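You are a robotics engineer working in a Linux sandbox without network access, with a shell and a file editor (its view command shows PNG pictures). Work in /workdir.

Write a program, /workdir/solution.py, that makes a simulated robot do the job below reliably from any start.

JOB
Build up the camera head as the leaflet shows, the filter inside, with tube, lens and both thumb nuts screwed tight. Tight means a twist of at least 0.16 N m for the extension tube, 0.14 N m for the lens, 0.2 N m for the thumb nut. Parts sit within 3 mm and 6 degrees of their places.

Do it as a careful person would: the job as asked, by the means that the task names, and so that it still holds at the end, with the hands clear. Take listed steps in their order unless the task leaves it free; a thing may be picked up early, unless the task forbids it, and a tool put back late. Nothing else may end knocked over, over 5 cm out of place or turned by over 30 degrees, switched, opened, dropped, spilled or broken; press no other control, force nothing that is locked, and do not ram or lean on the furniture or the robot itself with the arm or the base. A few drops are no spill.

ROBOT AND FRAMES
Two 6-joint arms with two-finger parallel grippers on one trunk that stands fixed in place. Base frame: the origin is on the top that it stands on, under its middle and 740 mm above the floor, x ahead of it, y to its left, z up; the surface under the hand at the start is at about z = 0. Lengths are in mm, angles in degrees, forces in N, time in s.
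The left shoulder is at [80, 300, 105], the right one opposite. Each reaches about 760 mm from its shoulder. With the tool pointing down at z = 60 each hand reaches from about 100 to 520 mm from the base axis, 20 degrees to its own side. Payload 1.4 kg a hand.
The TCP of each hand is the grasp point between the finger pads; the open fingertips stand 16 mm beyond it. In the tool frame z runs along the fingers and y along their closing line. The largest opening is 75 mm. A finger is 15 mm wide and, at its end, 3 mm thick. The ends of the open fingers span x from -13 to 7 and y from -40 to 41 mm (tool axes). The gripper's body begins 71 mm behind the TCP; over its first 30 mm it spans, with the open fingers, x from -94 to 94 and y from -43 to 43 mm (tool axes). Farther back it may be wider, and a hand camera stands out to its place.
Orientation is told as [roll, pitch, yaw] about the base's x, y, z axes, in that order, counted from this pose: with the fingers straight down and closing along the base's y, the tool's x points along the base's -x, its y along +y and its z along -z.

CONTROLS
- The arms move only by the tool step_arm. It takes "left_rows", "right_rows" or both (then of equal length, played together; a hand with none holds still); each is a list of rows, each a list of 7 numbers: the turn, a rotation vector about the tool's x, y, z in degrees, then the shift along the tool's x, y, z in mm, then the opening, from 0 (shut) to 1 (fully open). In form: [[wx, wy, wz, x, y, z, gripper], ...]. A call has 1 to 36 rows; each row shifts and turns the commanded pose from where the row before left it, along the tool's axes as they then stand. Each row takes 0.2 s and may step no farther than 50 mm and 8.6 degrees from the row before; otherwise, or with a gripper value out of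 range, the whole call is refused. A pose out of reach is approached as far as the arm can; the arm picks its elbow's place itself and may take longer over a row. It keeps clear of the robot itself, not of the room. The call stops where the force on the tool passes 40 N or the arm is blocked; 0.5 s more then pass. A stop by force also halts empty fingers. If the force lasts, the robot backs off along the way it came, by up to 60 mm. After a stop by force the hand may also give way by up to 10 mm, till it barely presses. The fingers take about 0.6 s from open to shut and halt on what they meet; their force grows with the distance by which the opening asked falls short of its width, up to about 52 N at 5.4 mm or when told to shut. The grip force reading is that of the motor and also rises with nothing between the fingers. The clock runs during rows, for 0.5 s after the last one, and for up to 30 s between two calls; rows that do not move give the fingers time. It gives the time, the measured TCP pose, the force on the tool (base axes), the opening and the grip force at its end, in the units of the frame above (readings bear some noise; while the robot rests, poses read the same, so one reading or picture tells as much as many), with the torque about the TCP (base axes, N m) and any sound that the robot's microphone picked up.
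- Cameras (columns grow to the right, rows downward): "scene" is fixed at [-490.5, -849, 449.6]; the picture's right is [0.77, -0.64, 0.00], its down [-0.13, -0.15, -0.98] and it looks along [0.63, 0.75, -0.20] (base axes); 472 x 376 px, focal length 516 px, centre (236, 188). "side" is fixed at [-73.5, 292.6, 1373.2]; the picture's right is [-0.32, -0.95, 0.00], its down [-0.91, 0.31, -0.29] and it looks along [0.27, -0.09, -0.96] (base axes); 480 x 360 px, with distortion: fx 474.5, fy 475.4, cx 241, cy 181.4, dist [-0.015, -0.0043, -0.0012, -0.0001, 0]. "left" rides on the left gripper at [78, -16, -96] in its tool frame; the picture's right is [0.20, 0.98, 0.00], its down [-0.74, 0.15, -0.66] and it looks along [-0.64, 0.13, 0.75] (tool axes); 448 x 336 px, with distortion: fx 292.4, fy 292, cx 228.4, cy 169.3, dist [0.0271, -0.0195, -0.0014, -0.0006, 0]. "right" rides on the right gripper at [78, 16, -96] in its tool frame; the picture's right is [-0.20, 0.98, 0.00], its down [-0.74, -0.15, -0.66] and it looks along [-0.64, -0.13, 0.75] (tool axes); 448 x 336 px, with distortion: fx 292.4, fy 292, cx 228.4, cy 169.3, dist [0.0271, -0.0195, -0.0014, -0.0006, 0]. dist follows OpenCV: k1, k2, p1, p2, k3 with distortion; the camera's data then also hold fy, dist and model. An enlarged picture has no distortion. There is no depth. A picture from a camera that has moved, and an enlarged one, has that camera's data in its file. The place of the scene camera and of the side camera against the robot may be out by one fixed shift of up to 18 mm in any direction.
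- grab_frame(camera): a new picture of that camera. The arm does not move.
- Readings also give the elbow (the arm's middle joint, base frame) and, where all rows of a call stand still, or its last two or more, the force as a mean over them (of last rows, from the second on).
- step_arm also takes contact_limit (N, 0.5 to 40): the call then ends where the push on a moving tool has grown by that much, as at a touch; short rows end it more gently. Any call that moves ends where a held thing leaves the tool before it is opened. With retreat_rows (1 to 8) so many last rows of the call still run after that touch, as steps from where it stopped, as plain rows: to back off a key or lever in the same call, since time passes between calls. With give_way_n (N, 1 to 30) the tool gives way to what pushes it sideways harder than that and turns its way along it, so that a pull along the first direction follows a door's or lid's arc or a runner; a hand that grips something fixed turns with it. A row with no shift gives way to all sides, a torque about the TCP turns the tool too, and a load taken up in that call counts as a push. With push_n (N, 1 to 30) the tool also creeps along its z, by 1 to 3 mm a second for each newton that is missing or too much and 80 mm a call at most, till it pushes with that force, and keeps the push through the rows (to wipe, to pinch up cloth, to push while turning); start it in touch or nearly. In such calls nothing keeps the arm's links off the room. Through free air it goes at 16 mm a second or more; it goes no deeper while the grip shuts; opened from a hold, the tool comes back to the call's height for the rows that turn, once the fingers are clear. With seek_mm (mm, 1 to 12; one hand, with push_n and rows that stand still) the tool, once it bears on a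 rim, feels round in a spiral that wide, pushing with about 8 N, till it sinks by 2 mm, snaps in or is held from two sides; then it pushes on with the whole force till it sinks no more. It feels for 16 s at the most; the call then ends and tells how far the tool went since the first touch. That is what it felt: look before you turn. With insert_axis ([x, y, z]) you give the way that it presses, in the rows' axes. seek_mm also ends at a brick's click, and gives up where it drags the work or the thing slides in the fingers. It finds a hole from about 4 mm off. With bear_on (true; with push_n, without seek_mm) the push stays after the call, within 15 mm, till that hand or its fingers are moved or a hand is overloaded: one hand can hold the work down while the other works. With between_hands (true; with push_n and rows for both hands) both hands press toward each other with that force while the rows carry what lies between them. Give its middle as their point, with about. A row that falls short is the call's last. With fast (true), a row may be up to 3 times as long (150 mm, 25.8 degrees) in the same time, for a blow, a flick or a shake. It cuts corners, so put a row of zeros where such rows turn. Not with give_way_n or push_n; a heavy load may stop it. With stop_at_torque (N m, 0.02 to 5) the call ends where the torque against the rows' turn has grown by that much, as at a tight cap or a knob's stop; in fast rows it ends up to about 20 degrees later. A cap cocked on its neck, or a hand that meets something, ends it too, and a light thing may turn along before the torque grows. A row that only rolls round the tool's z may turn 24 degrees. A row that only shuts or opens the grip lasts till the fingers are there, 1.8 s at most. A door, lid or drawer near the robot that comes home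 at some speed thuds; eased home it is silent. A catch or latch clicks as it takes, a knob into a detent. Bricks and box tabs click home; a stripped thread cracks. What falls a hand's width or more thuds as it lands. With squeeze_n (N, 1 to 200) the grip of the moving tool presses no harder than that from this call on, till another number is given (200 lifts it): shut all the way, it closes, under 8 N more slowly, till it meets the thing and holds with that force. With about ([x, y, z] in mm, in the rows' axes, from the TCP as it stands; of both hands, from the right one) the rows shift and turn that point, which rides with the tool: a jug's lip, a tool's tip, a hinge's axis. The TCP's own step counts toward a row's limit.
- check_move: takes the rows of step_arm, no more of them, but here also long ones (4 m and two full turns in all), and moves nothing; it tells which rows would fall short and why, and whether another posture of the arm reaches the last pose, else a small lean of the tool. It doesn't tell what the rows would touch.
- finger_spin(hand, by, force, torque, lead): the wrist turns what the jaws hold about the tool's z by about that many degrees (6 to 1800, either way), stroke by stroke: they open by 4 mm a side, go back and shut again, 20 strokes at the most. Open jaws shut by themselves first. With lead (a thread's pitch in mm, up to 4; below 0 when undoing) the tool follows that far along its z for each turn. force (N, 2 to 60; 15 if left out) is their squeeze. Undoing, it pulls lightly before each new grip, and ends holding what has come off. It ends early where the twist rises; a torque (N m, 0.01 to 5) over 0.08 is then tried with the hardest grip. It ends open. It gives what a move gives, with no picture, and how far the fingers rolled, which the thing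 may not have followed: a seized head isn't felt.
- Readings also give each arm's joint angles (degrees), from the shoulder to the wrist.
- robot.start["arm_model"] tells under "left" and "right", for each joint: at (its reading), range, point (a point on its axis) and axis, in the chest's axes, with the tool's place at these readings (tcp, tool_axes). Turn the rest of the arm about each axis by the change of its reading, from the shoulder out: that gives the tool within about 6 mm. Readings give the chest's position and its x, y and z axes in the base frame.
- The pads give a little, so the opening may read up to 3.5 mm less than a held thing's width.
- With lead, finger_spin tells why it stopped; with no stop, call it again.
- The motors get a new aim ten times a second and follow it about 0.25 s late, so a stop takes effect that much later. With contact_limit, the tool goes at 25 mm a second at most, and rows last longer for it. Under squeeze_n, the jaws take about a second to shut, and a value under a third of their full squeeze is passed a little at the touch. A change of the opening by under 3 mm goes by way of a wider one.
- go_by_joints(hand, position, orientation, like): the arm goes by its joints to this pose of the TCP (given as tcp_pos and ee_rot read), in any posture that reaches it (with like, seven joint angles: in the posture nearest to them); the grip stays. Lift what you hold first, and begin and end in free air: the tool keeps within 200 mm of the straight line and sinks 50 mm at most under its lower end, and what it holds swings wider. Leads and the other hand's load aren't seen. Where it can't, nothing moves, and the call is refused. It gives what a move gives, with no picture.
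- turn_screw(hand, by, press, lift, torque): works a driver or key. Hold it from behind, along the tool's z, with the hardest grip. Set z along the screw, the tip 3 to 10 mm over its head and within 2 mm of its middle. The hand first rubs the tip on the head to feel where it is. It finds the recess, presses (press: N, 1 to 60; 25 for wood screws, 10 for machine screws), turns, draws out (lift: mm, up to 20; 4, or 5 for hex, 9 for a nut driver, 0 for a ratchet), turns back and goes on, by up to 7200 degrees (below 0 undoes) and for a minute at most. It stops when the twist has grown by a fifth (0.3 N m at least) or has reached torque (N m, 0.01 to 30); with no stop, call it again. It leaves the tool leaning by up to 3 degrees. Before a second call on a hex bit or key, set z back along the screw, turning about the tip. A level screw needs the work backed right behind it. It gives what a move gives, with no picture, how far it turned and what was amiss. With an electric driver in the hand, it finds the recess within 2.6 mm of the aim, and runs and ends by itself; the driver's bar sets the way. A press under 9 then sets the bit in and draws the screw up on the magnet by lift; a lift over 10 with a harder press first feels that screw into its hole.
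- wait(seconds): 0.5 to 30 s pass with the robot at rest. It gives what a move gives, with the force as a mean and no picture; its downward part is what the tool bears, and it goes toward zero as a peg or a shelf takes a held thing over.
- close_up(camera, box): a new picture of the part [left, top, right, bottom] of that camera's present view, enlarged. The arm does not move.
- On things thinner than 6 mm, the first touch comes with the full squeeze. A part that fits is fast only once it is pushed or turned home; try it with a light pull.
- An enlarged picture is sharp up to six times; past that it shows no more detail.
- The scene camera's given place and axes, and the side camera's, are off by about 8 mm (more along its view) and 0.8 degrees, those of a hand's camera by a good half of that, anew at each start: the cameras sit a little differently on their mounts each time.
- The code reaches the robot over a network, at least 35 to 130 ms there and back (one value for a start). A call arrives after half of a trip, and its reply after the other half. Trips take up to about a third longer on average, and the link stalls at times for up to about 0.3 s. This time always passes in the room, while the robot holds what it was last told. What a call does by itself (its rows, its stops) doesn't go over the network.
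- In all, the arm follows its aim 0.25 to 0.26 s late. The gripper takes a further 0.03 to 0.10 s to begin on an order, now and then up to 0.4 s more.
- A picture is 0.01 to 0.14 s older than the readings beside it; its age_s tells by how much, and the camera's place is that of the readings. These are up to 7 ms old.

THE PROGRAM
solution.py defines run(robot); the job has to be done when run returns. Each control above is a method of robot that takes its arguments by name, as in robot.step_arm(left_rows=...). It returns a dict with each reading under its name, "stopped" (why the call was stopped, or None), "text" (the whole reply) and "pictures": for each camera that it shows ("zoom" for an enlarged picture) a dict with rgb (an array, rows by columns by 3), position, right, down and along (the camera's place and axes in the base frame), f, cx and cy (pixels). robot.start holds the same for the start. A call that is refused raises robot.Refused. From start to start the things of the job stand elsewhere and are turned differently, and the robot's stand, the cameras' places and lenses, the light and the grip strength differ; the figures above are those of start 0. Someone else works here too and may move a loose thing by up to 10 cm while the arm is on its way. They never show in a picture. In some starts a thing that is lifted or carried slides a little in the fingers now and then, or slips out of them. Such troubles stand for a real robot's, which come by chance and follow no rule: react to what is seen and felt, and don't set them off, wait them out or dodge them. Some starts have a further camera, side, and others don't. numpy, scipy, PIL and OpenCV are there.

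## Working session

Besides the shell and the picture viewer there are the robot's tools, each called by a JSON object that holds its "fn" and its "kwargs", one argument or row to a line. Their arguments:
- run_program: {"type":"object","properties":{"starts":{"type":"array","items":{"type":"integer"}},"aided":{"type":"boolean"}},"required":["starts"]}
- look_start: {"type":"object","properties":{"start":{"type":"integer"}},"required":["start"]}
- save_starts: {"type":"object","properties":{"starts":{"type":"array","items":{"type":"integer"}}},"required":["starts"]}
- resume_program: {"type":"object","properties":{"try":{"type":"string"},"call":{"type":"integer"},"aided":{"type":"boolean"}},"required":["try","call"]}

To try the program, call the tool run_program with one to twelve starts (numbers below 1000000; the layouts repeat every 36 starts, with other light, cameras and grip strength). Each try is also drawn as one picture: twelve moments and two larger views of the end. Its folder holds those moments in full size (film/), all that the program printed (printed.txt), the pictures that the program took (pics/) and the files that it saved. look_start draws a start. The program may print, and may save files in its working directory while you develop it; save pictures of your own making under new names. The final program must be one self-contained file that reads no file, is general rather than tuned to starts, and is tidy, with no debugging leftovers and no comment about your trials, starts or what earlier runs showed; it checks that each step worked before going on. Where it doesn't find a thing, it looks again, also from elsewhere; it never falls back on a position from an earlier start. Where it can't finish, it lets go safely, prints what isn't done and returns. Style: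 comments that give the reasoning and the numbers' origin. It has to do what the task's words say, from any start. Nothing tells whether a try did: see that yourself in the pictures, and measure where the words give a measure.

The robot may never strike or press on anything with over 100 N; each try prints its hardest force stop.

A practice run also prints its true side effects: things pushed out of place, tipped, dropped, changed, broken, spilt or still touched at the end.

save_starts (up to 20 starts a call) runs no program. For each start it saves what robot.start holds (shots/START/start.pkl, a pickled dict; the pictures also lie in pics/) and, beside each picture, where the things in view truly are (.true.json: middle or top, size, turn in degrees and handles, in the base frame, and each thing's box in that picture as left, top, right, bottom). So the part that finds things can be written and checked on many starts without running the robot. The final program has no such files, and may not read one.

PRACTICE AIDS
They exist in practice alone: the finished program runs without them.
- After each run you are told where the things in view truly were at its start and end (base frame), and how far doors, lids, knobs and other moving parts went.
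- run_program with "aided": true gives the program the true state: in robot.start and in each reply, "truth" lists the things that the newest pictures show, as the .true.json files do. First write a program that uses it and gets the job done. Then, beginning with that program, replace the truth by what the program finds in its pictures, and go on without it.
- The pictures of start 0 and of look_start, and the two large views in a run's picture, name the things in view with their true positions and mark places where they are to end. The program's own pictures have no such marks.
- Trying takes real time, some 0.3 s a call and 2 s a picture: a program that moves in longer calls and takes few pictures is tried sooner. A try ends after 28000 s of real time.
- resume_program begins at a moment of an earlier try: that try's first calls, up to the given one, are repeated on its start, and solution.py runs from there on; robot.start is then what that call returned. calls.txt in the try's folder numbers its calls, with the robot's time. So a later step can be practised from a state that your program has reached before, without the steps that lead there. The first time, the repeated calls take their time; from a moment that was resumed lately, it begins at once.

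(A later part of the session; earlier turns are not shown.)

View /workdir/v/side9.png

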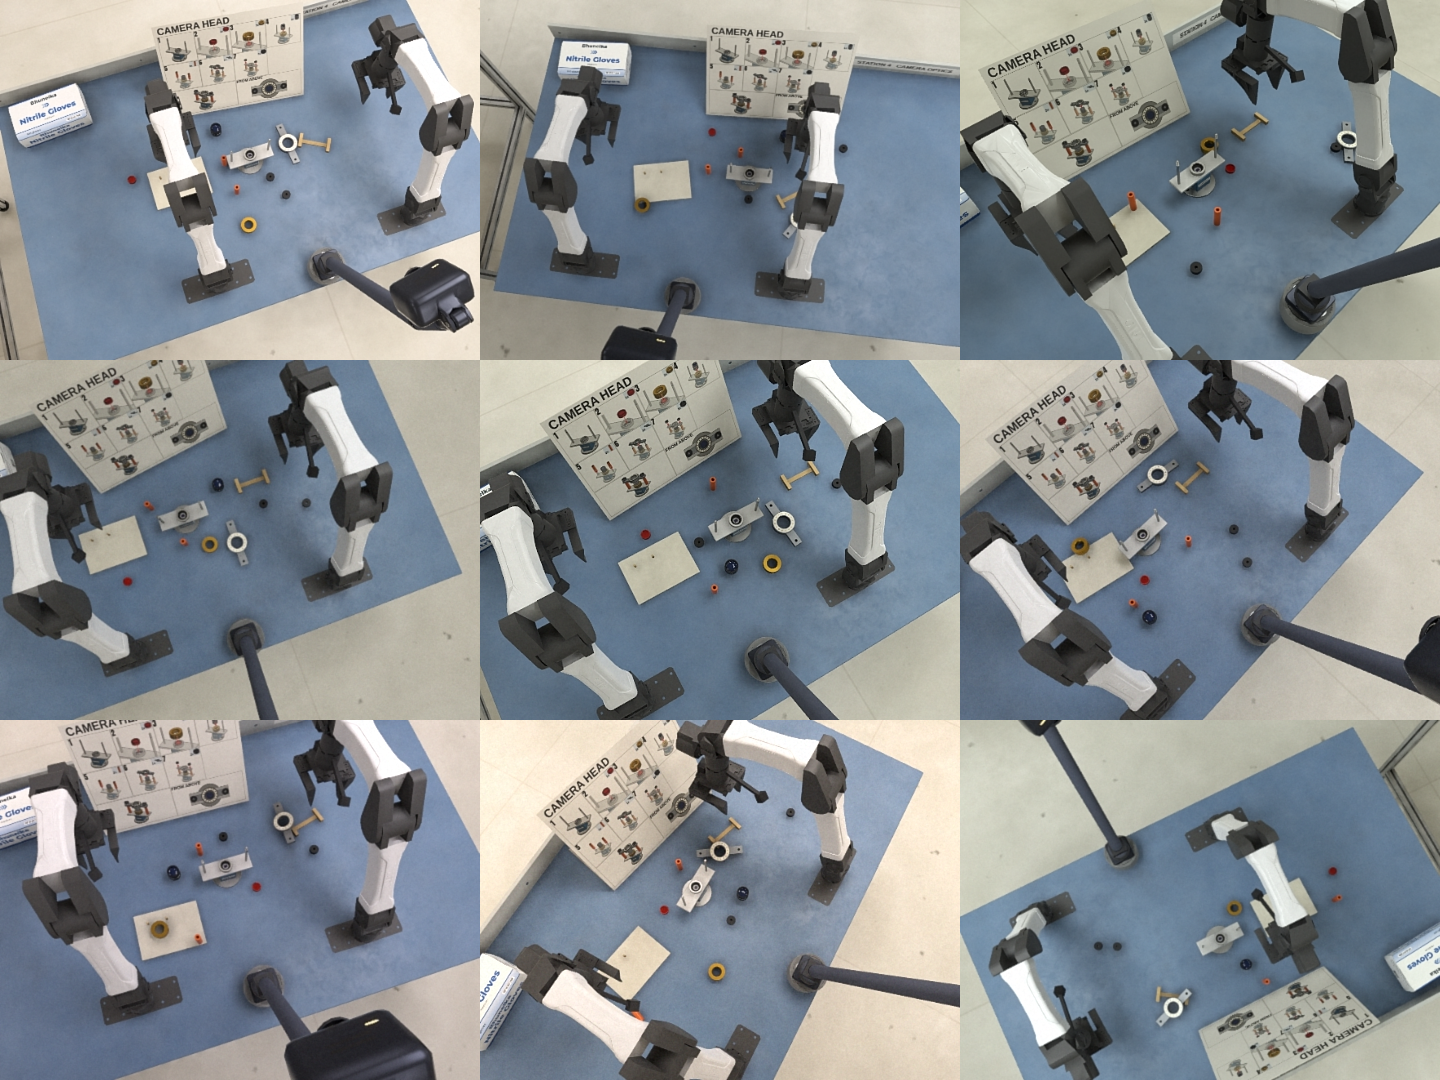

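View /workdir/v/scene9.png

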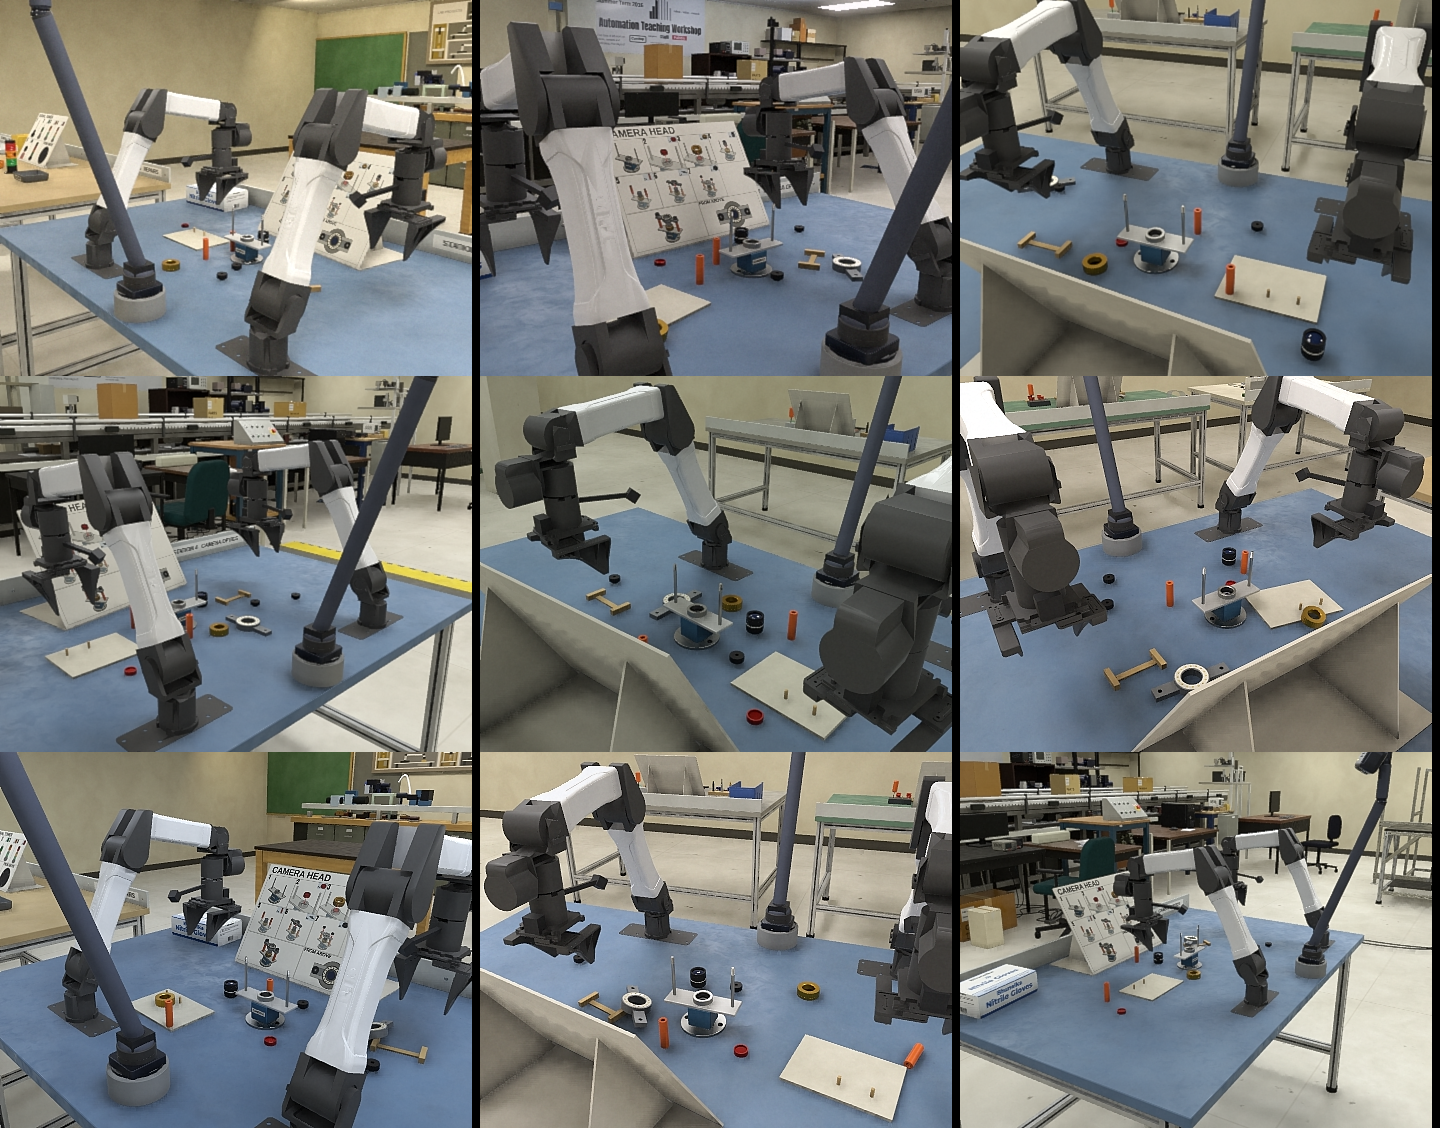

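```bash
cd /workdir; cat > solution.py <<'E'
import numpy as np
def run(robot):
    s=robot.start
    print([k for k in s])
    print(s.get('truth'))
    for box in ([150,0,310,120],[152,25,232,85],[225,10,305,70],[155,60,235,120],[225,55,305,115],[210,125,290,185],[265,120,345,180]):
        r=robot.close_up(camera='side',box=box)
        print({k:(v if k!='pictures' else {a:{c:(d.shape if c=='rgb' else d) for c,d in b.items()} for a,b in v.items()}) for k,v in r.items() if k!='truth'})
    print([m for m in dir(robot)])
E
```

```text
(no output)
```

{"fn": "run_program", "kwargs": {
  "starts": [0],
  "aided": true
}}

```text
start 0: the program ran to its end; ended at 1 s after 7 calls; force stops 0; side effects: none; picture: runs/003_start0/film.png
truly, at the start (base frame, mm): red filter middle [424.0, 453.0, 5.0], turned 92.0 degrees; ring light middle [384.0, -29.0, 8.0], turned 4.0 degrees; spacer middle [386.0, 175.0, 28.0], turned -169.0 degrees; spacer middle [289.0, 167.0, 28.0], turned -17.0 degrees; extension tube middle [182.0, 167.0, 9.0], turned -65.0 degrees; lens middle [492.0, 167.0, 19.0], turned 1.0 degrees; thumb nut middle [233.0, 32.0, 8.0], turned 79.0 degrees; thumb nut middle [300.0, 58.0, 8.0], turned 128.0 degrees; optics board middle [370.0, 320.0, 11.0], turned -90.0 degrees; light rest middle [361.0, -108.0, 6.0], turned -120.0 degrees; leaflet middle [646.0, 62.0, 133.0], turned -97.0 degrees
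truly, at the end (base frame, mm): red filter middle [424.0, 453.0, 5.0], turned 92.0 degrees; ring light middle [384.0, -29.0, 8.0], turned 4.0 degrees; spacer middle [386.0, 175.0, 28.0], turned -169.0 degrees; spacer middle [289.0, 167.0, 28.0], turned -17.0 degrees; extension tube middle [182.0, 167.0, 9.0], turned -65.0 degrees; lens middle [492.0, 167.0, 19.0], turned 1.0 degrees; thumb nut middle [233.0, 32.0, 8.0], turned 79.0 degrees; thumb nut middle [300.0, 58.0, 8.0], turned 128.0 degrees; optics board middle [370.0, 320.0, 11.0], turned -90.0 degrees; light rest middle [361.0, -108.0, 6.0], turned -120.0 degrees; leaflet middle [646.0, 62.0, 133.0], turned -97.0 degrees
}}
{'stopped': None, 'text': '5.97 times; it has an f, cx and cy of its own', '5.97 times; it has an f, cx and cy of its own': '', 'pictures': {'zoom': {'position': array([ -73.5,  292.6, 1373.2]), 'right': array([-0.3223, -0.9466,  0.    ]), 'down': array([-0.906 ,  0.3085, -0.2897]), 'along': array([ 0.2742, -0.0934, -0.9571]), 'f': 2835.0, 'cx': 96.4, 'cy': 1022.9, 'age_s': 0.018, 'rgb': (358, 480, 3)}}}
{'stopped': None, 'text': '5.98 times; it has an f, cx and cy of its own', '5.98 times; it has an f, cx and cy of its own': '', 'pictures': {'zoom': {'position': array([ -73.5,  292.6, 1373.2]), 'right': array([-0.3223, -0.9466,  0.    ]), 'down': array([-0.906 ,  0.3085, -0.2897]), 'along': array([ 0.2742, -0.0934, -0.9571]), 'f': 2838.8, 'cx': 515.2, 'cy': 725.0, 'age_s': 0.031, 'rgb': (358, 480, 3)}}}
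{'stopped': None, 'text': '5.98 times; it has an f, cx and cy of its own', '5.98 times; it has an f, cx and cy of its own': '', 'pictures': {'zoom': {'position': array([ -73.5,  292.6, 1373.2]), 'right': array([-0.3223, -0.9466,  0.    ]), 'down': array([-0.906 ,  0.3085, -0.2897]), 'along': array([ 0.2742, -0.0934, -0.9571]), 'f': 2838.8, 'cx': 96.1, 'cy': 754.9, 'age_s': 0.031, 'rgb': (358, 480, 3)}}}
{'stopped': None, 'text': '5.98 times; it has an f, cx and cy of its own', '5.98 times; it has an f, cx and cy of its own': '', 'pictures': {'zoom': {'position': array([ -73.5,  292.6, 1373.2]), 'right': array([-0.3223, -0.9466,  0.    ]), 'down': array([-0.906 ,  0.3085, -0.2897]), 'along': array([ 0.2742, -0.0934, -0.9571]), 'f': 2838.8, 'cx': 185.9, 'cy': 336.8, 'age_s': 0.044, 'rgb': (358, 480, 3)}}}
{'stopped': None, 'text': '5.98 times; it has an f, cx and cy of its own', '5.98 times; it has an f, cx and cy of its own': '', 'pictures': {'zoom': {'position': array([ -73.5,  292.6, 1373.2]), 'right': array([-0.3223, -0.9466,  0.    ]), 'down': array([-0.906 ,  0.3085, -0.2897]), 'along': array([ 0.2742, -0.0934, -0.9571]), 'f': 2838.8, 'cx': -143.5, 'cy': 366.6, 'age_s': 0.034, 'rgb': (358, 480, 3)}}}
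['Refused', '__class__', '__delattr__', '__dict__', '__dir__', '__doc__', '__eq__', '__firstlineno__', '__format__', '__ge__', '__getattr__', '__getattribute__', '__getstate__', '__gt__', '__hash__', '__init__', '__init_subclass__', '__le__', '__lt__', '__module__', '__ne__', '__new__', '__reduce__', '__reduce_ex__', '__repr__', '__setattr__', '__sizeof__', '__static_attributes__', '__str__', '__subclasshook__', '__weakref__', '_answer', '_n', 'start']
```

```bash
cd /workdir; ls -R runs/003_start0; cat runs/003_start0/calls.txt; head -c 1500 runs/003_start0/printed.txt; cat > mont.py <<'E'
import sys
from PIL import Image, ImageDraw
def mont(out,files,cols=3,scale=1.0,label=True):
    ims=[Image.open(f).convert('RGB') for f in files]
    if scale!=1: ims=[i.resize((int(i.width*scale),int(i.height*scale)),Image.LANCZOS) for i in ims]
    w=max(i.width for i in ims);h=max(i.height for i in ims)
    rows=(len(ims)+cols-1)//cols
    W=Image.new('RGB',(w*min(cols,len(ims)),h*rows))
    for k,i in enumerate(ims):
        W.paste(i,(w*(k%cols),h*(k//cols)))
        if label: ImageDraw.Draw(W).text((w*(k%cols)+2,h*(k//cols)+2),files[k].split('/')[-1],fill=(255,255,0))
    W.save(out)
if __name__=='__main__':
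    mont(sys.argv[1],sys.argv[4:],int(sys.argv[2]),float(sys.argv[3]))
E
python3 mont.py v/a.png 2 1.6 $(ls runs/003_start0/pics/*zoom*.png | sed -n 2,5p)
```

```text
runs/003_start0:
calls.txt
film
film.png
pics
printed.txt
solution.py

runs/003_start0/film:
00_0s.png
01_0s.png
02_0s.png
03_0s.png
04_0s.png
05_0s.png
06_1s.png
07_1s.png
08_1s.png
09_1s.png
10_1s.png
11_1s.png

runs/003_start0/pics:
000_left.json
000_left.png
000_right.json
000_right.png
000_scene.json
000_scene.png
000_side.json
000_side.png
001_zoom.json
001_zoom.png
002_zoom.json
002_zoom.png
003_zoom.json
003_zoom.png
004_zoom.json
004_zoom.png
005_zoom.json
005_zoom.png
006_zoom.json
006_zoom.png
007_zoom.json
007_zoom.png
1 0.1 s close_up
2 0.1 s close_up
3 0.2 s close_up
4 0.3 s close_up
5 0.4 s close_up
6 0.5 s close_up
7 0.6 s close_up
['stopped', 'text', 'clock', 'left_tcp_pos', 'left_ee_rot', 'left_force', 'left_torque', 'left_finger_gap', 'left_grip_force', 'left_joint angles', 'left_elbow', 'right_tcp_pos', 'right_ee_rot', 'right_force', 'right_torque', 'right_finger_gap', 'right_grip_force', 'right_joint angles', 'right_elbow', 'chest position', 'chest axes', 'truth', 'pictures', 'arm_model']
[{'name': 'red filter', 'centre': [424.0, 453.0, 5.0], 'size': [24.0, 24.0, 9.0], 'yaw': 92.0, 'tilt': 0, 'foot_top_z': [0.0, 9.0]}, {'name': 'ring light', 'centre': [384.0, -29.0, 8.0], 'size': [134.0, 57.0, 16.0], 'yaw': 4.0, 'tilt': 0, 'foot_top_z': [0.0, 16.0]}, {'name': 'spacer', 'centre': [386.0, 175.0, 28.0], 'size': [14.0, 15.0, 56.0], 'yaw': -169.0, 'tilt': 2, 'foot_top_z': [0.0, 57.0]}, {'name': 'spacer', 'centre': [289.0, 167.0, 28.0], 'size': [14.0, 15.0, 56.0], 'yaw': -17.0, 'tilt': 0, 'foot_top_z': [0.0, 56.0]}, {'name': 'extension tube', 'centre': [182.0, 167.0, 9.0], 'size': [43.0, 43.0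, 17.0], 'yaw': -65.0, 'tilt': 0, 'foot_top_z': [0.0, 17.0]}, {'name': 'lens', 'centre': [492.0, 167.0, 19.0], 'size': [32.0, 33.0, 37.0], 'yaw': 1.0, 'tilt': 0, 'foot_top_z': [0.0, 37.0]}, {'name': 'thumb nut', 'centre': [233.0, 32.0, 8.0], 'size': [25.0, 25.0, 15.0], 'yaw': 79.0, 'tilt': 0, 'foot_top_z': [0.0, 15.0]}, {'name': 'thumb nut', 'centre': [300.0, 58.0, 8.0], 'size': [25.0, 25.0, 15.0], 'yaw': 128.0, 'tilt': 0, 'foot_top_z': [0.0, 15.0]}, {'name': 'optics board', 'centre': [370.0, 320.0, 11.0], 'size': [1
```

View /workdir/v/a.png

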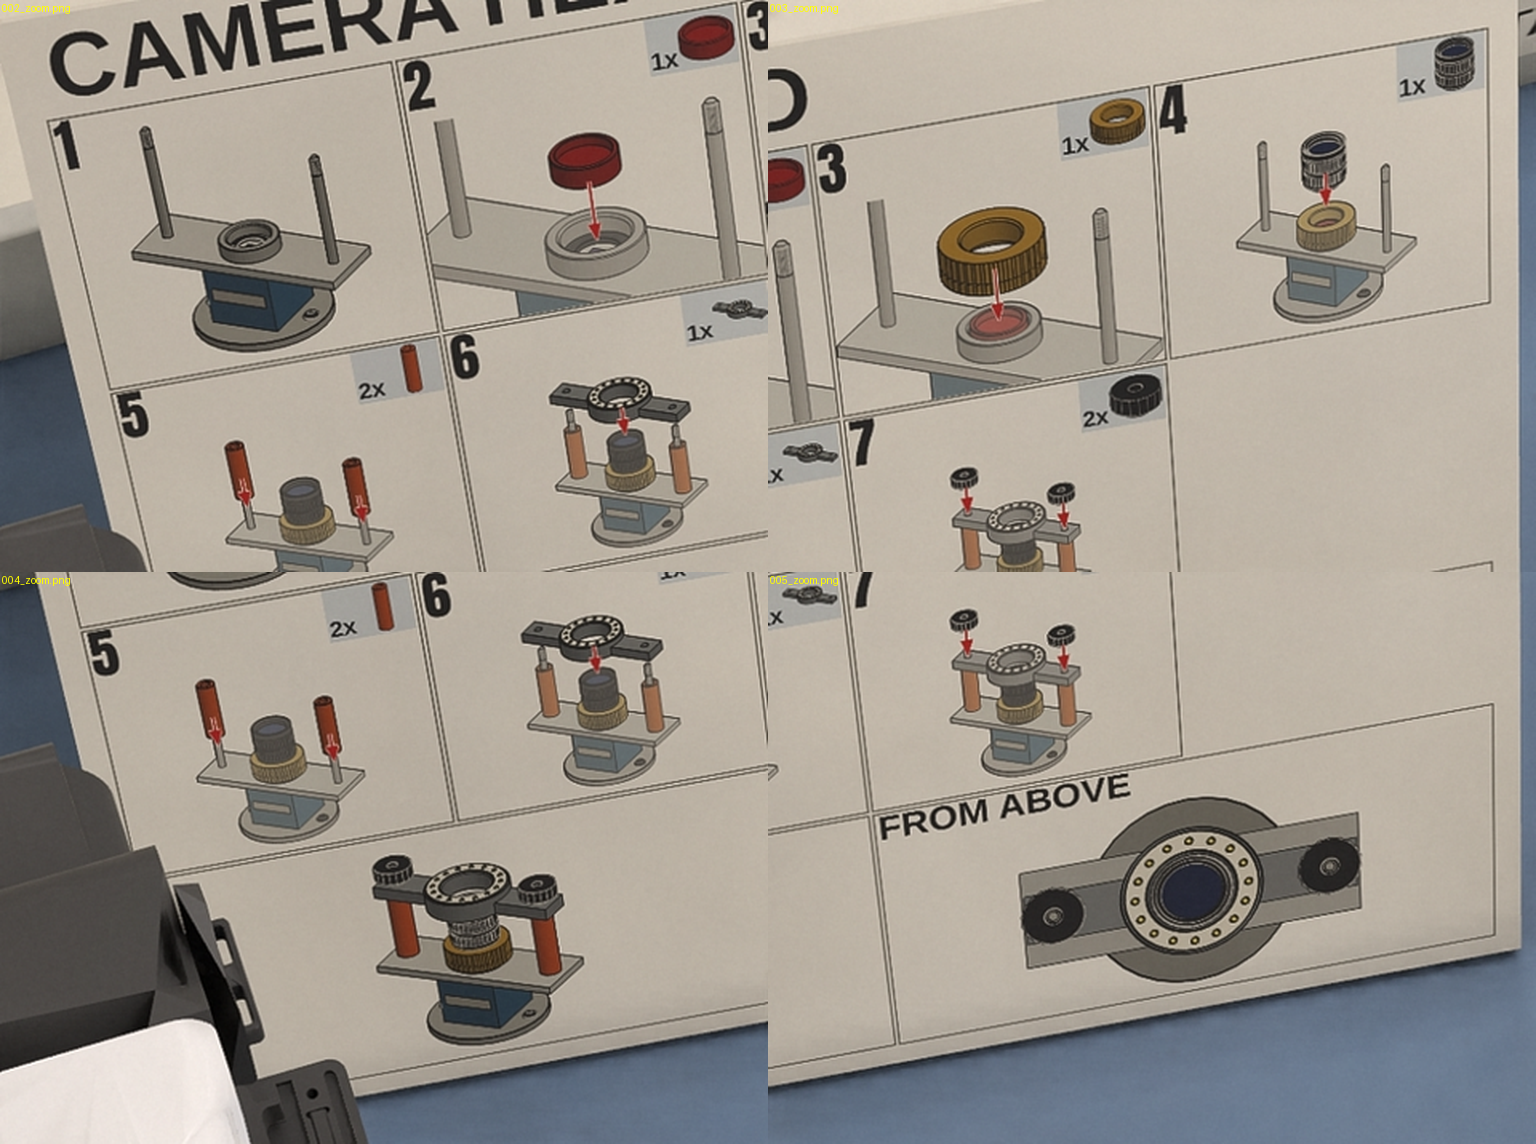

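View /workdir/runs/003_start0/film.png

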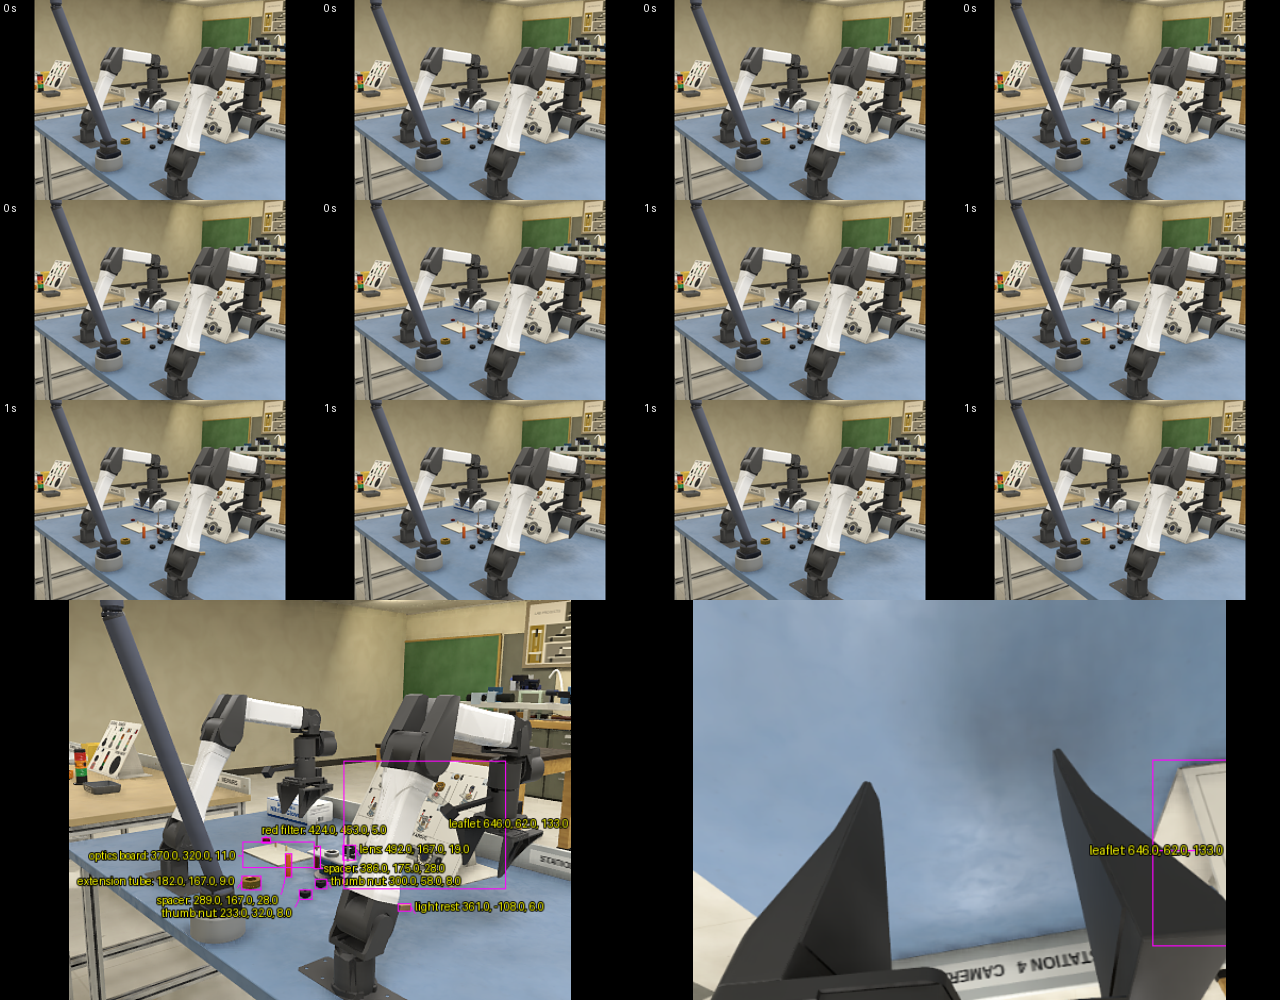

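```bash
cd /workdir; python3 mont.py v/a.png 2 1.6 $(ls runs/003_start0/pics/*zoom*.png | sed -n 6,7p); python3 mont.py v/b.png 3 1 shots/{1,2,3,4,5,6}/pics/000_left.png shots/{1,2,3}/pics/000_right.png; for i in 1 2 3 4 ; do python3 -c "
import pickle
d=pickle.load(open('shots/$i/start.pkl','rb'))
print(d['text'].replace('\n','; '))
"; done
```

```text
clock: 0.0; left_tcp_pos: [396.0, 295.0, 110.0]; left_ee_rot: [-0.5, 0.9, 0.1]; left_force: [0.3, -0.8, -0.1]; left_torque: [0.0, -0.01, -0.04]; left_finger_gap: 75.0; left_grip_force: 0.1; left_joint angles: [0.5, 25.0, 0.0, 77.5, 78.4, 89.5, 0.6]; left_elbow: [191.8, 299.2, 344.0]; right_tcp_pos: [399.9, -294.6, 120.6]; right_ee_rot: [0.7, 0.8, -0.1]; right_force: [-0.1, 0.0, 0.2]; right_torque: [-0.02, -0.04, 0.01]; right_finger_gap: 75.0; right_grip_force: 0.1; right_joint angles: [0.5, 26.0, 0.0, 73.7, 81.1, 89.3, 0.5]; right_elbow: [196.1, -299.0, 342.0]; chest position: [0.0, -0.1, 105.0]; chest axes: [[1.0, 0.0, 0.0], [0.0, 1.0, 0.0], [0.0, 0.0, 1.0]]
clock: 0.0; left_tcp_pos: [399.0, 294.8, 116.8]; left_ee_rot: [-0.6, 0.2, 0.1]; left_force: [-0.6, -0.2, -0.3]; left_torque: [0.0, 0.0, 0.06]; left_finger_gap: 75.0; left_grip_force: 0.1; left_joint angles: [0.5, 25.0, 0.0, 75.8, 79.3, 89.4, 0.6]; left_elbow: [191.9, 298.9, 344.0]; right_tcp_pos: [396.3, -295.4, 122.4]; right_ee_rot: [0.5, 1.6, -0.3]; right_force: [-0.1, 0.6, 1.1]; right_torque: [-0.02, 0.0, -0.05]; right_finger_gap: 75.0; right_grip_force: 0.0; right_joint angles: [0.5, 26.0, 0.0, 73.5, 82.2, 89.5, 0.7]; right_elbow: [196.1, -298.9, 341.8]; chest position: [0.1, -0.1, 105.0]; chest axes: [[1.0, 0.0, 0.0], [0.0, 1.0, 0.0], [0.0, 0.0, 1.0]]
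clock: 0.0; left_tcp_pos: [398.3, 294.5, 115.9]; left_ee_rot: [-0.7, 0.3, 0.2]; left_force: [-0.7, 0.1, 0.8]; left_torque: [-0.01, 0.01, 0.0]; left_finger_gap: 75.0; left_grip_force: 0.2; left_joint angles: [0.5, 25.1, 0.0, 76.0, 79.2, 89.2, 0.7]; left_elbow: [191.9, 299.0, 343.9]; right_tcp_pos: [399.5, -294.3, 120.8]; right_ee_rot: [0.8, 0.9, 0.0]; right_force: [-0.7, 0.7, -0.3]; right_torque: [0.03, 0.02, -0.03]; right_finger_gap: 75.0; right_grip_force: 0.1; right_joint angles: [0.5, 26.0, 0.0, 73.7, 81.3, 89.2, 0.5]; right_elbow: [195.9, -299.1, 341.8]; chest position: [0.0, -0.0, 105.0]; chest axes: [[1.0, 0.0, 0.0], [0.0, 1.0, 0.0], [0.0, 0.0, 1.0]]
clock: 0.0; left_tcp_pos: [399.4, 294.3, 108.2]; left_ee_rot: [-0.7, 0.2, 0.1]; left_force: [0.0, -0.4, -1.1]; left_torque: [-0.01, -0.01, 0.04]; left_finger_gap: 74.9; left_grip_force: 0.0; left_joint angles: [0.6, 25.1, 0.0, 77.8, 77.3, 89.3, 0.6]; left_elbow: [191.9, 299.1, 344.0]; right_tcp_pos: [398.6, -294.7, 120.3]; right_ee_rot: [0.8, 1.2, 1.0]; right_force: [0.6, 0.7, 0.0]; right_torque: [0.0, -0.01, 0.0]; right_finger_gap: 74.9; right_grip_force: 0.1; right_joint angles: [0.5, 26.1, 0.0, 73.7, 81.4, 89.2, -0.5]; right_elbow: [195.9, -299.0, 342.1]; chest position: [-0.0, 0.0, 105.1]; chest axes: [[1.0, 0.0, 0.0], [0.0, 1.0, 0.0], [0.0, 0.0, 1.0]]
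```

View /workdir/v/a.png

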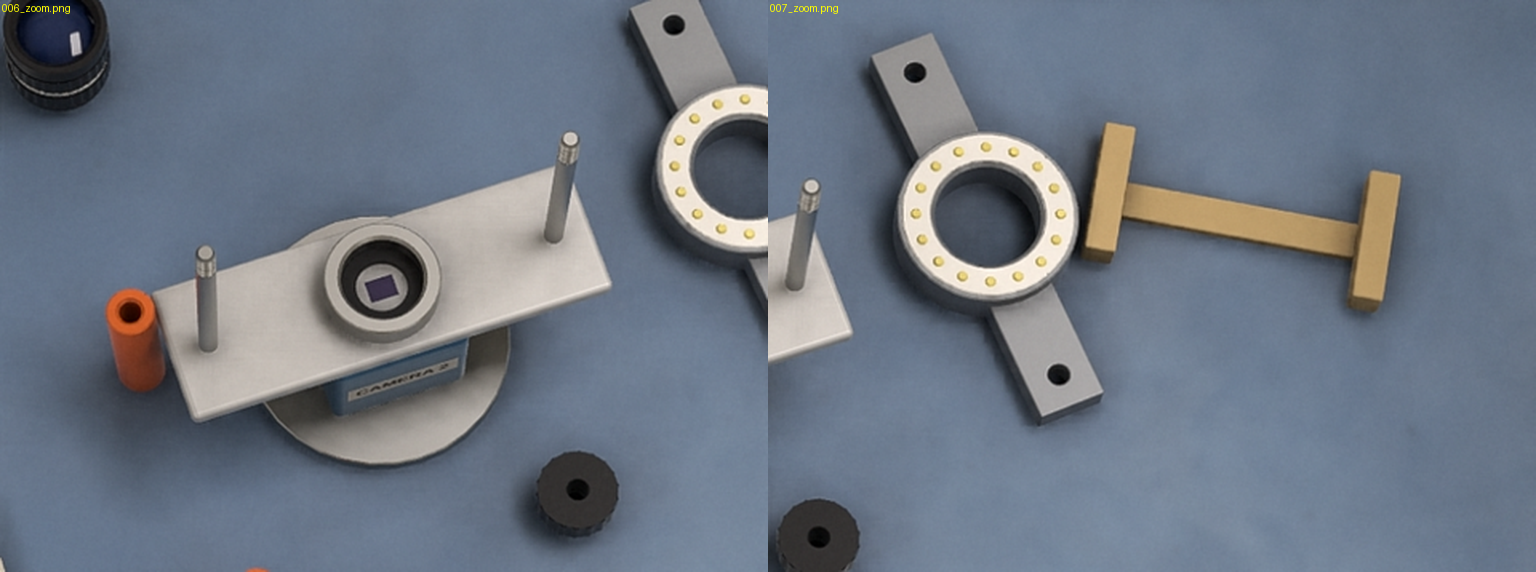

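View /workdir/v/b.png

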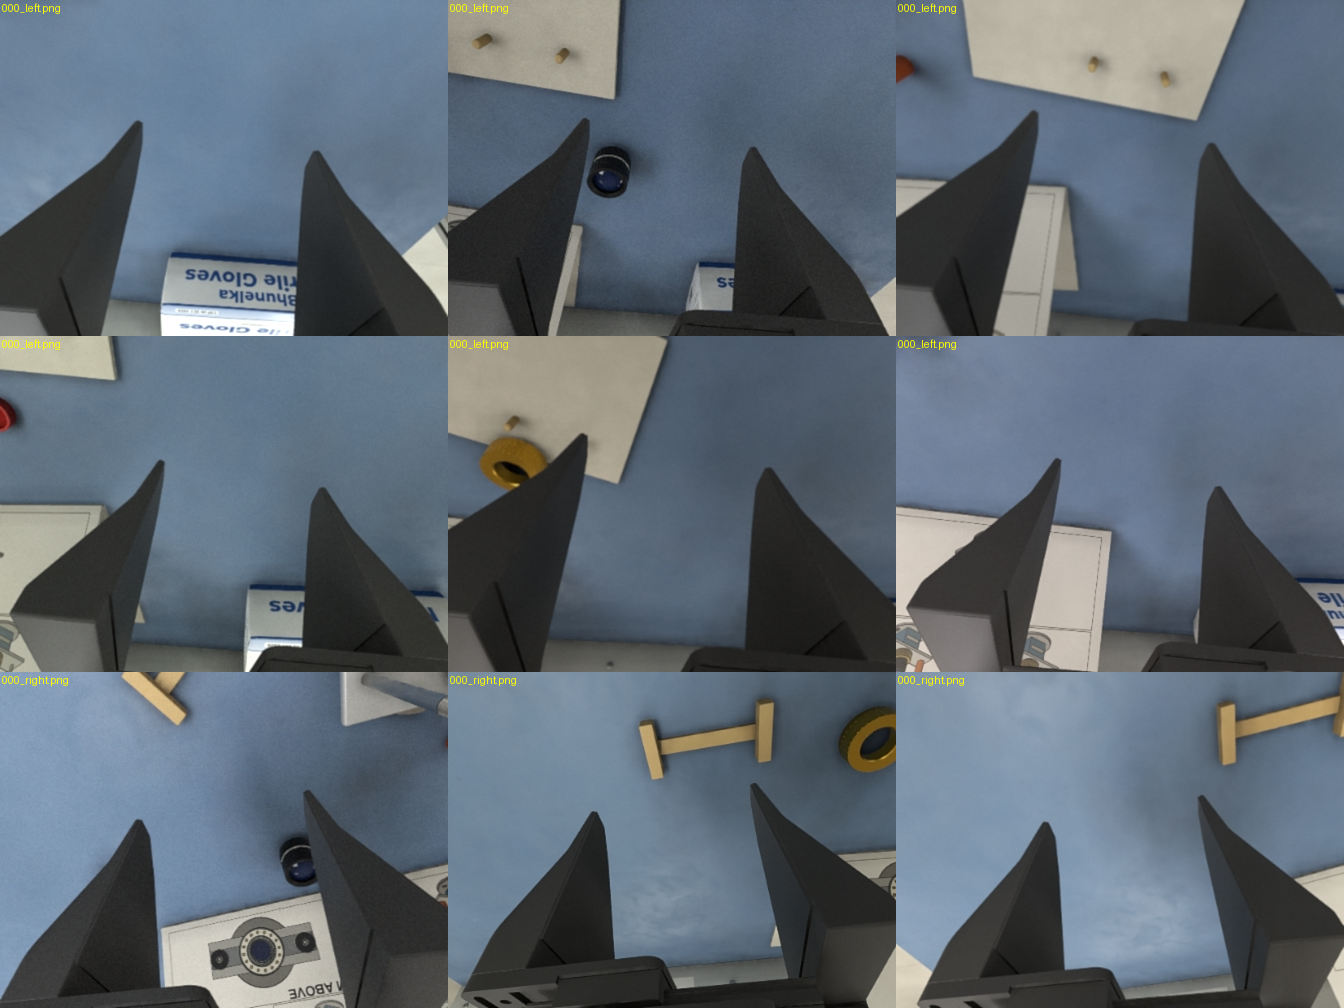

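```bash
cd /workdir; cat > solution.py <<'E'
import numpy as np, time
from scipy.spatial.transform import Rotation as Rot
R0=np.diag([-1.,1,-1])
def pose(r,h):
    return np.array(r[h+'_tcp_pos']), Rot.from_euler('xyz',r[h+'_ee_rot'],degrees=True).as_matrix()@R0
def run(robot):
    s=robot.start
    def st(rows,**k):
        t=time.time()
        r=robot.step_arm(left_rows=rows,**k)
        print(np.round(np.sum(rows,0)[:6],1),k,'->',r['clock'],r['left_tcp_pos'],r['left_ee_rot'],r['left_force'],r['left_torque'],r['left_joint angles'],r['stopped'],list(r.get('pictures',{})),round(time.time()-t,2))
        return r
    r=st([[0,0,0,0,0,0,1]])
    print(r['text']); print([k for k in r])
    st([[0,0,0,0,0,0,1]])
    st([[0,0,0,0,0,0,1]]*5)
    st([[0,0,0,20,0,0,1]]*2)
    st([[0,0,0,0,0,0,1]])
    for i in range(8): st([[0,0,0,-1,0,0,1]])
    for i in range(10): st([[0,0,0,0,-1,0,1]])
    for i in range(10): st([[0,0,0,0,1.5,0,1]])
    for i in range(6): st([[0,0,0,0,0,2,1]])
    for i in range(6): st([[0,0,0,0,0,-2,1]])
    st([[0,0,8,0,0,0,1]]*5)
    st([[0,0,-8,0,0,0,1]]*5)
    t=time.time(); r=robot.check_move(left_rows=[[0,0,0,0,0,-100,1],[0,0,0,-200,0,100,1]]); print(r, time.time()-t)
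    t=time.time(); r=robot.grab_frame(camera='left'); print(r['text'],[k for k in r], time.time()-t)
    t=time.time(); r=robot.close_up(camera='left',box=[100,100,212,184]); print(r['text'],r['pictures']['zoom']['rgb'].shape, time.time()-t)
    t=time.time(); r=robot.close_up(camera='left',box=[100,100,200,200]); print(r['text'],r['pictures']['zoom']['rgb'].shape, time.time()-t)
    t=time.time(); r=robot.close_up(camera='left',box=[100,50,200,250]); print(r['text'],r['pictures']['zoom']['rgb'].shape, time.time()-t)
    t=time.time(); r=robot.close_up(camera='left',box=[0,0,448,336]); print(r['text'],r['pictures']['zoom']['rgb'].shape, time.time()-t)
    t=time.time(); r=robot.go_by_joints(hand='left',position=[350,250,250],orientation=[0,-40,-30]); print(r['text'], time.time()-t)
    st([[0,0,0,0,0,0,1]])
    t=time.time(); r=robot.wait(seconds=5); print(r['text'], time.time()-t)
E
```

```text
(no output)
```

{"fn": "run_program", "kwargs": {
  "starts": [0]
}}

```text
start 0: the program ran to its end; ended at 48 s after 56 calls; force stops 0; side effects: none; picture: runs/004_start0/film.png
truly, at the start (base frame, mm): red filter middle [424.0, 453.0, 5.0], turned 92.0 degrees; ring light middle [384.0, -29.0, 8.0], turned 4.0 degrees; spacer middle [386.0, 175.0, 28.0], turned -169.0 degrees; spacer middle [289.0, 167.0, 28.0], turned -17.0 degrees; extension tube middle [182.0, 167.0, 9.0], turned -65.0 degrees; lens middle [492.0, 167.0, 19.0], turned 1.0 degrees; thumb nut middle [233.0, 32.0, 8.0], turned 79.0 degrees; thumb nut middle [300.0, 58.0, 8.0], turned 128.0 degrees; optics board middle [370.0, 320.0, 11.0], turned -90.0 degrees; light rest middle [361.0, -108.0, 6.0], turned -120.0 degrees; leaflet middle [646.0, 62.0, 133.0], turned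 -97.0 degrees
truly, at the end (base frame, mm): red filter middle [424.0, 453.0, 5.0], turned 92.0 degrees; ring light middle [384.0, -29.0, 8.0], turned 4.0 degrees; spacer middle [386.0, 175.0, 28.0], turned -169.0 degrees; spacer middle [289.0, 167.0, 28.0], turned -17.0 degrees; extension tube middle [182.0, 167.0, 9.0], turned -65.0 degrees; lens middle [492.0, 167.0, 19.0], turned 1.0 degrees; thumb nut middle [233.0, 32.0, 8.0], turned 79.0 degrees; thumb nut middle [300.0, 58.0, 8.0], turned 128.0 degrees; light rest middle [361.0, -108.0, 6.0], turned -120.0 degrees; optics board middle [370.0, 320.0, 11.0], turned -90.0 degrees; leaflet middle [646.0, 62.0, 133.0], turned -97.0 degrees
 short: row 1, 2 (row 1: joint 4 at its end (1 is at the shoulder); short by 62.0 mm and 0.0 degrees; no clear posture reaches the last pose from here; it does with the tool turned by [21.0, -21.0, 0.0] degrees about the base axes)', 'left hand would fall short': 'row 1, 2 (row 1: joint 4 at its end (1 is at the shoulder); short by 62.0 mm and 0.0 degrees; no clear posture reaches the last pose from here; it does with the tool turned by [21.0, -21.0, 0.0] degrees about the base axes)', 'pictures': {}} 0.40790653228759766
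taken ['stopped', 'text', 'taken', 'pictures'] 0.46656250953674316
3.97 times; it has an f, cx and cy of its own (333, 448, 3) 0.4068126678466797
3.33 times; it has an f, cx and cy of its own (333, 448, 3) 0.36277151107788086
1.67 times; it has an f, cx and cy of its own (333, 448, 3) 0.38477587699890137
1.00 times; it has an f, cx and cy of its own (333, 448, 3) 0.4298737049102783
clock: 41.8
left_tcp_pos: [349.7, 252.7, 253.1]
left_ee_rot: [0.3, -40.1, -29.1]
left_force: [-1.6, 1.7, -2.0]
left_torque: [-0.05, -0.05, 0.01]
left_finger_gap: 75.0
left_grip_force: 0.1
left_joint angles: [3.2, -14.8, 0.0, 93.5, 64.1, 74.0, -20.4]
left_elbow: [11.9, 303.0, 359.9]
right_tcp_pos: [396.9, -294.5, 127.2]
right_ee_rot: [0.7, 1.9, -0.2]
right_force: [1.0, 0.4, 0.8]
right_torque: [0.0, 0.03, -0.03]
right_finger_gap: 75.0
right_grip_force: 0.2
right_joint angles: [0.5, 26.5, 0.0, 71.7, 83.7, 89.3, 0.7]
right_elbow: [198.0, -299.2, 341.0]
chest position: [0.1, -0.1, 105.1]
chest axes: [[1.0, 0.0001, 0.0], [-0.0001, 1.0, 0.0], [0.0, 0.0, 1.0]] 0.4712965488433838
[0 0 0 0 0 0] {} -> 42.6 [349.8, 252.7, 253.1] [0.3, -40.1, -29.2] [-0.1, 0.3, 1.0] [0.01, -0.05, 0.09] [3.2, -14.9, 0.0, 93.5, 64.1, 73.9, -20.4] None [] 0.31
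clock: 48.2
left_tcp_pos: [349.7, 252.5, 252.9]
left_ee_rot: [0.3, -40.1, -29.2]
left_force: [-0.2, -0.5, 1.2]
left_mean force: [-0.44, 0.72, 0.64]
left_torque: [0.02, 0.0, 0.05]
left_finger_gap: 75.0
left_grip_force: 0.0
left_joint angles: [3.2, -14.9, 0.0, 93.5, 64.1, 73.9, -20.4]
left_elbow: [11.9, 303.0, 359.9]
right_tcp_pos: [396.9, -294.5, 127.2]
right_ee_rot: [0.7, 1.9, -0.2]
right_force: [0.2, 0.9, -0.1]
right_mean force: [0.05, -0.02, -0.04]
right_torque: [0.02, -0.03, 0.03]
right_finger_gap: 75.0
right_grip_force: 0.0
right_joint angles: [0.5, 26.5, 0.0, 71.7, 83.7, 89.3, 0.7]
right_elbow: [198.0, -299.2, 341.0]
chest position: [0.1, -0.1, 105.1]
chest axes: [[1.0, 0.0, 0.0], [0.0, 1.0, 0.0], [0.0, 0.0, 1.0]] 1.9040062427520752
```

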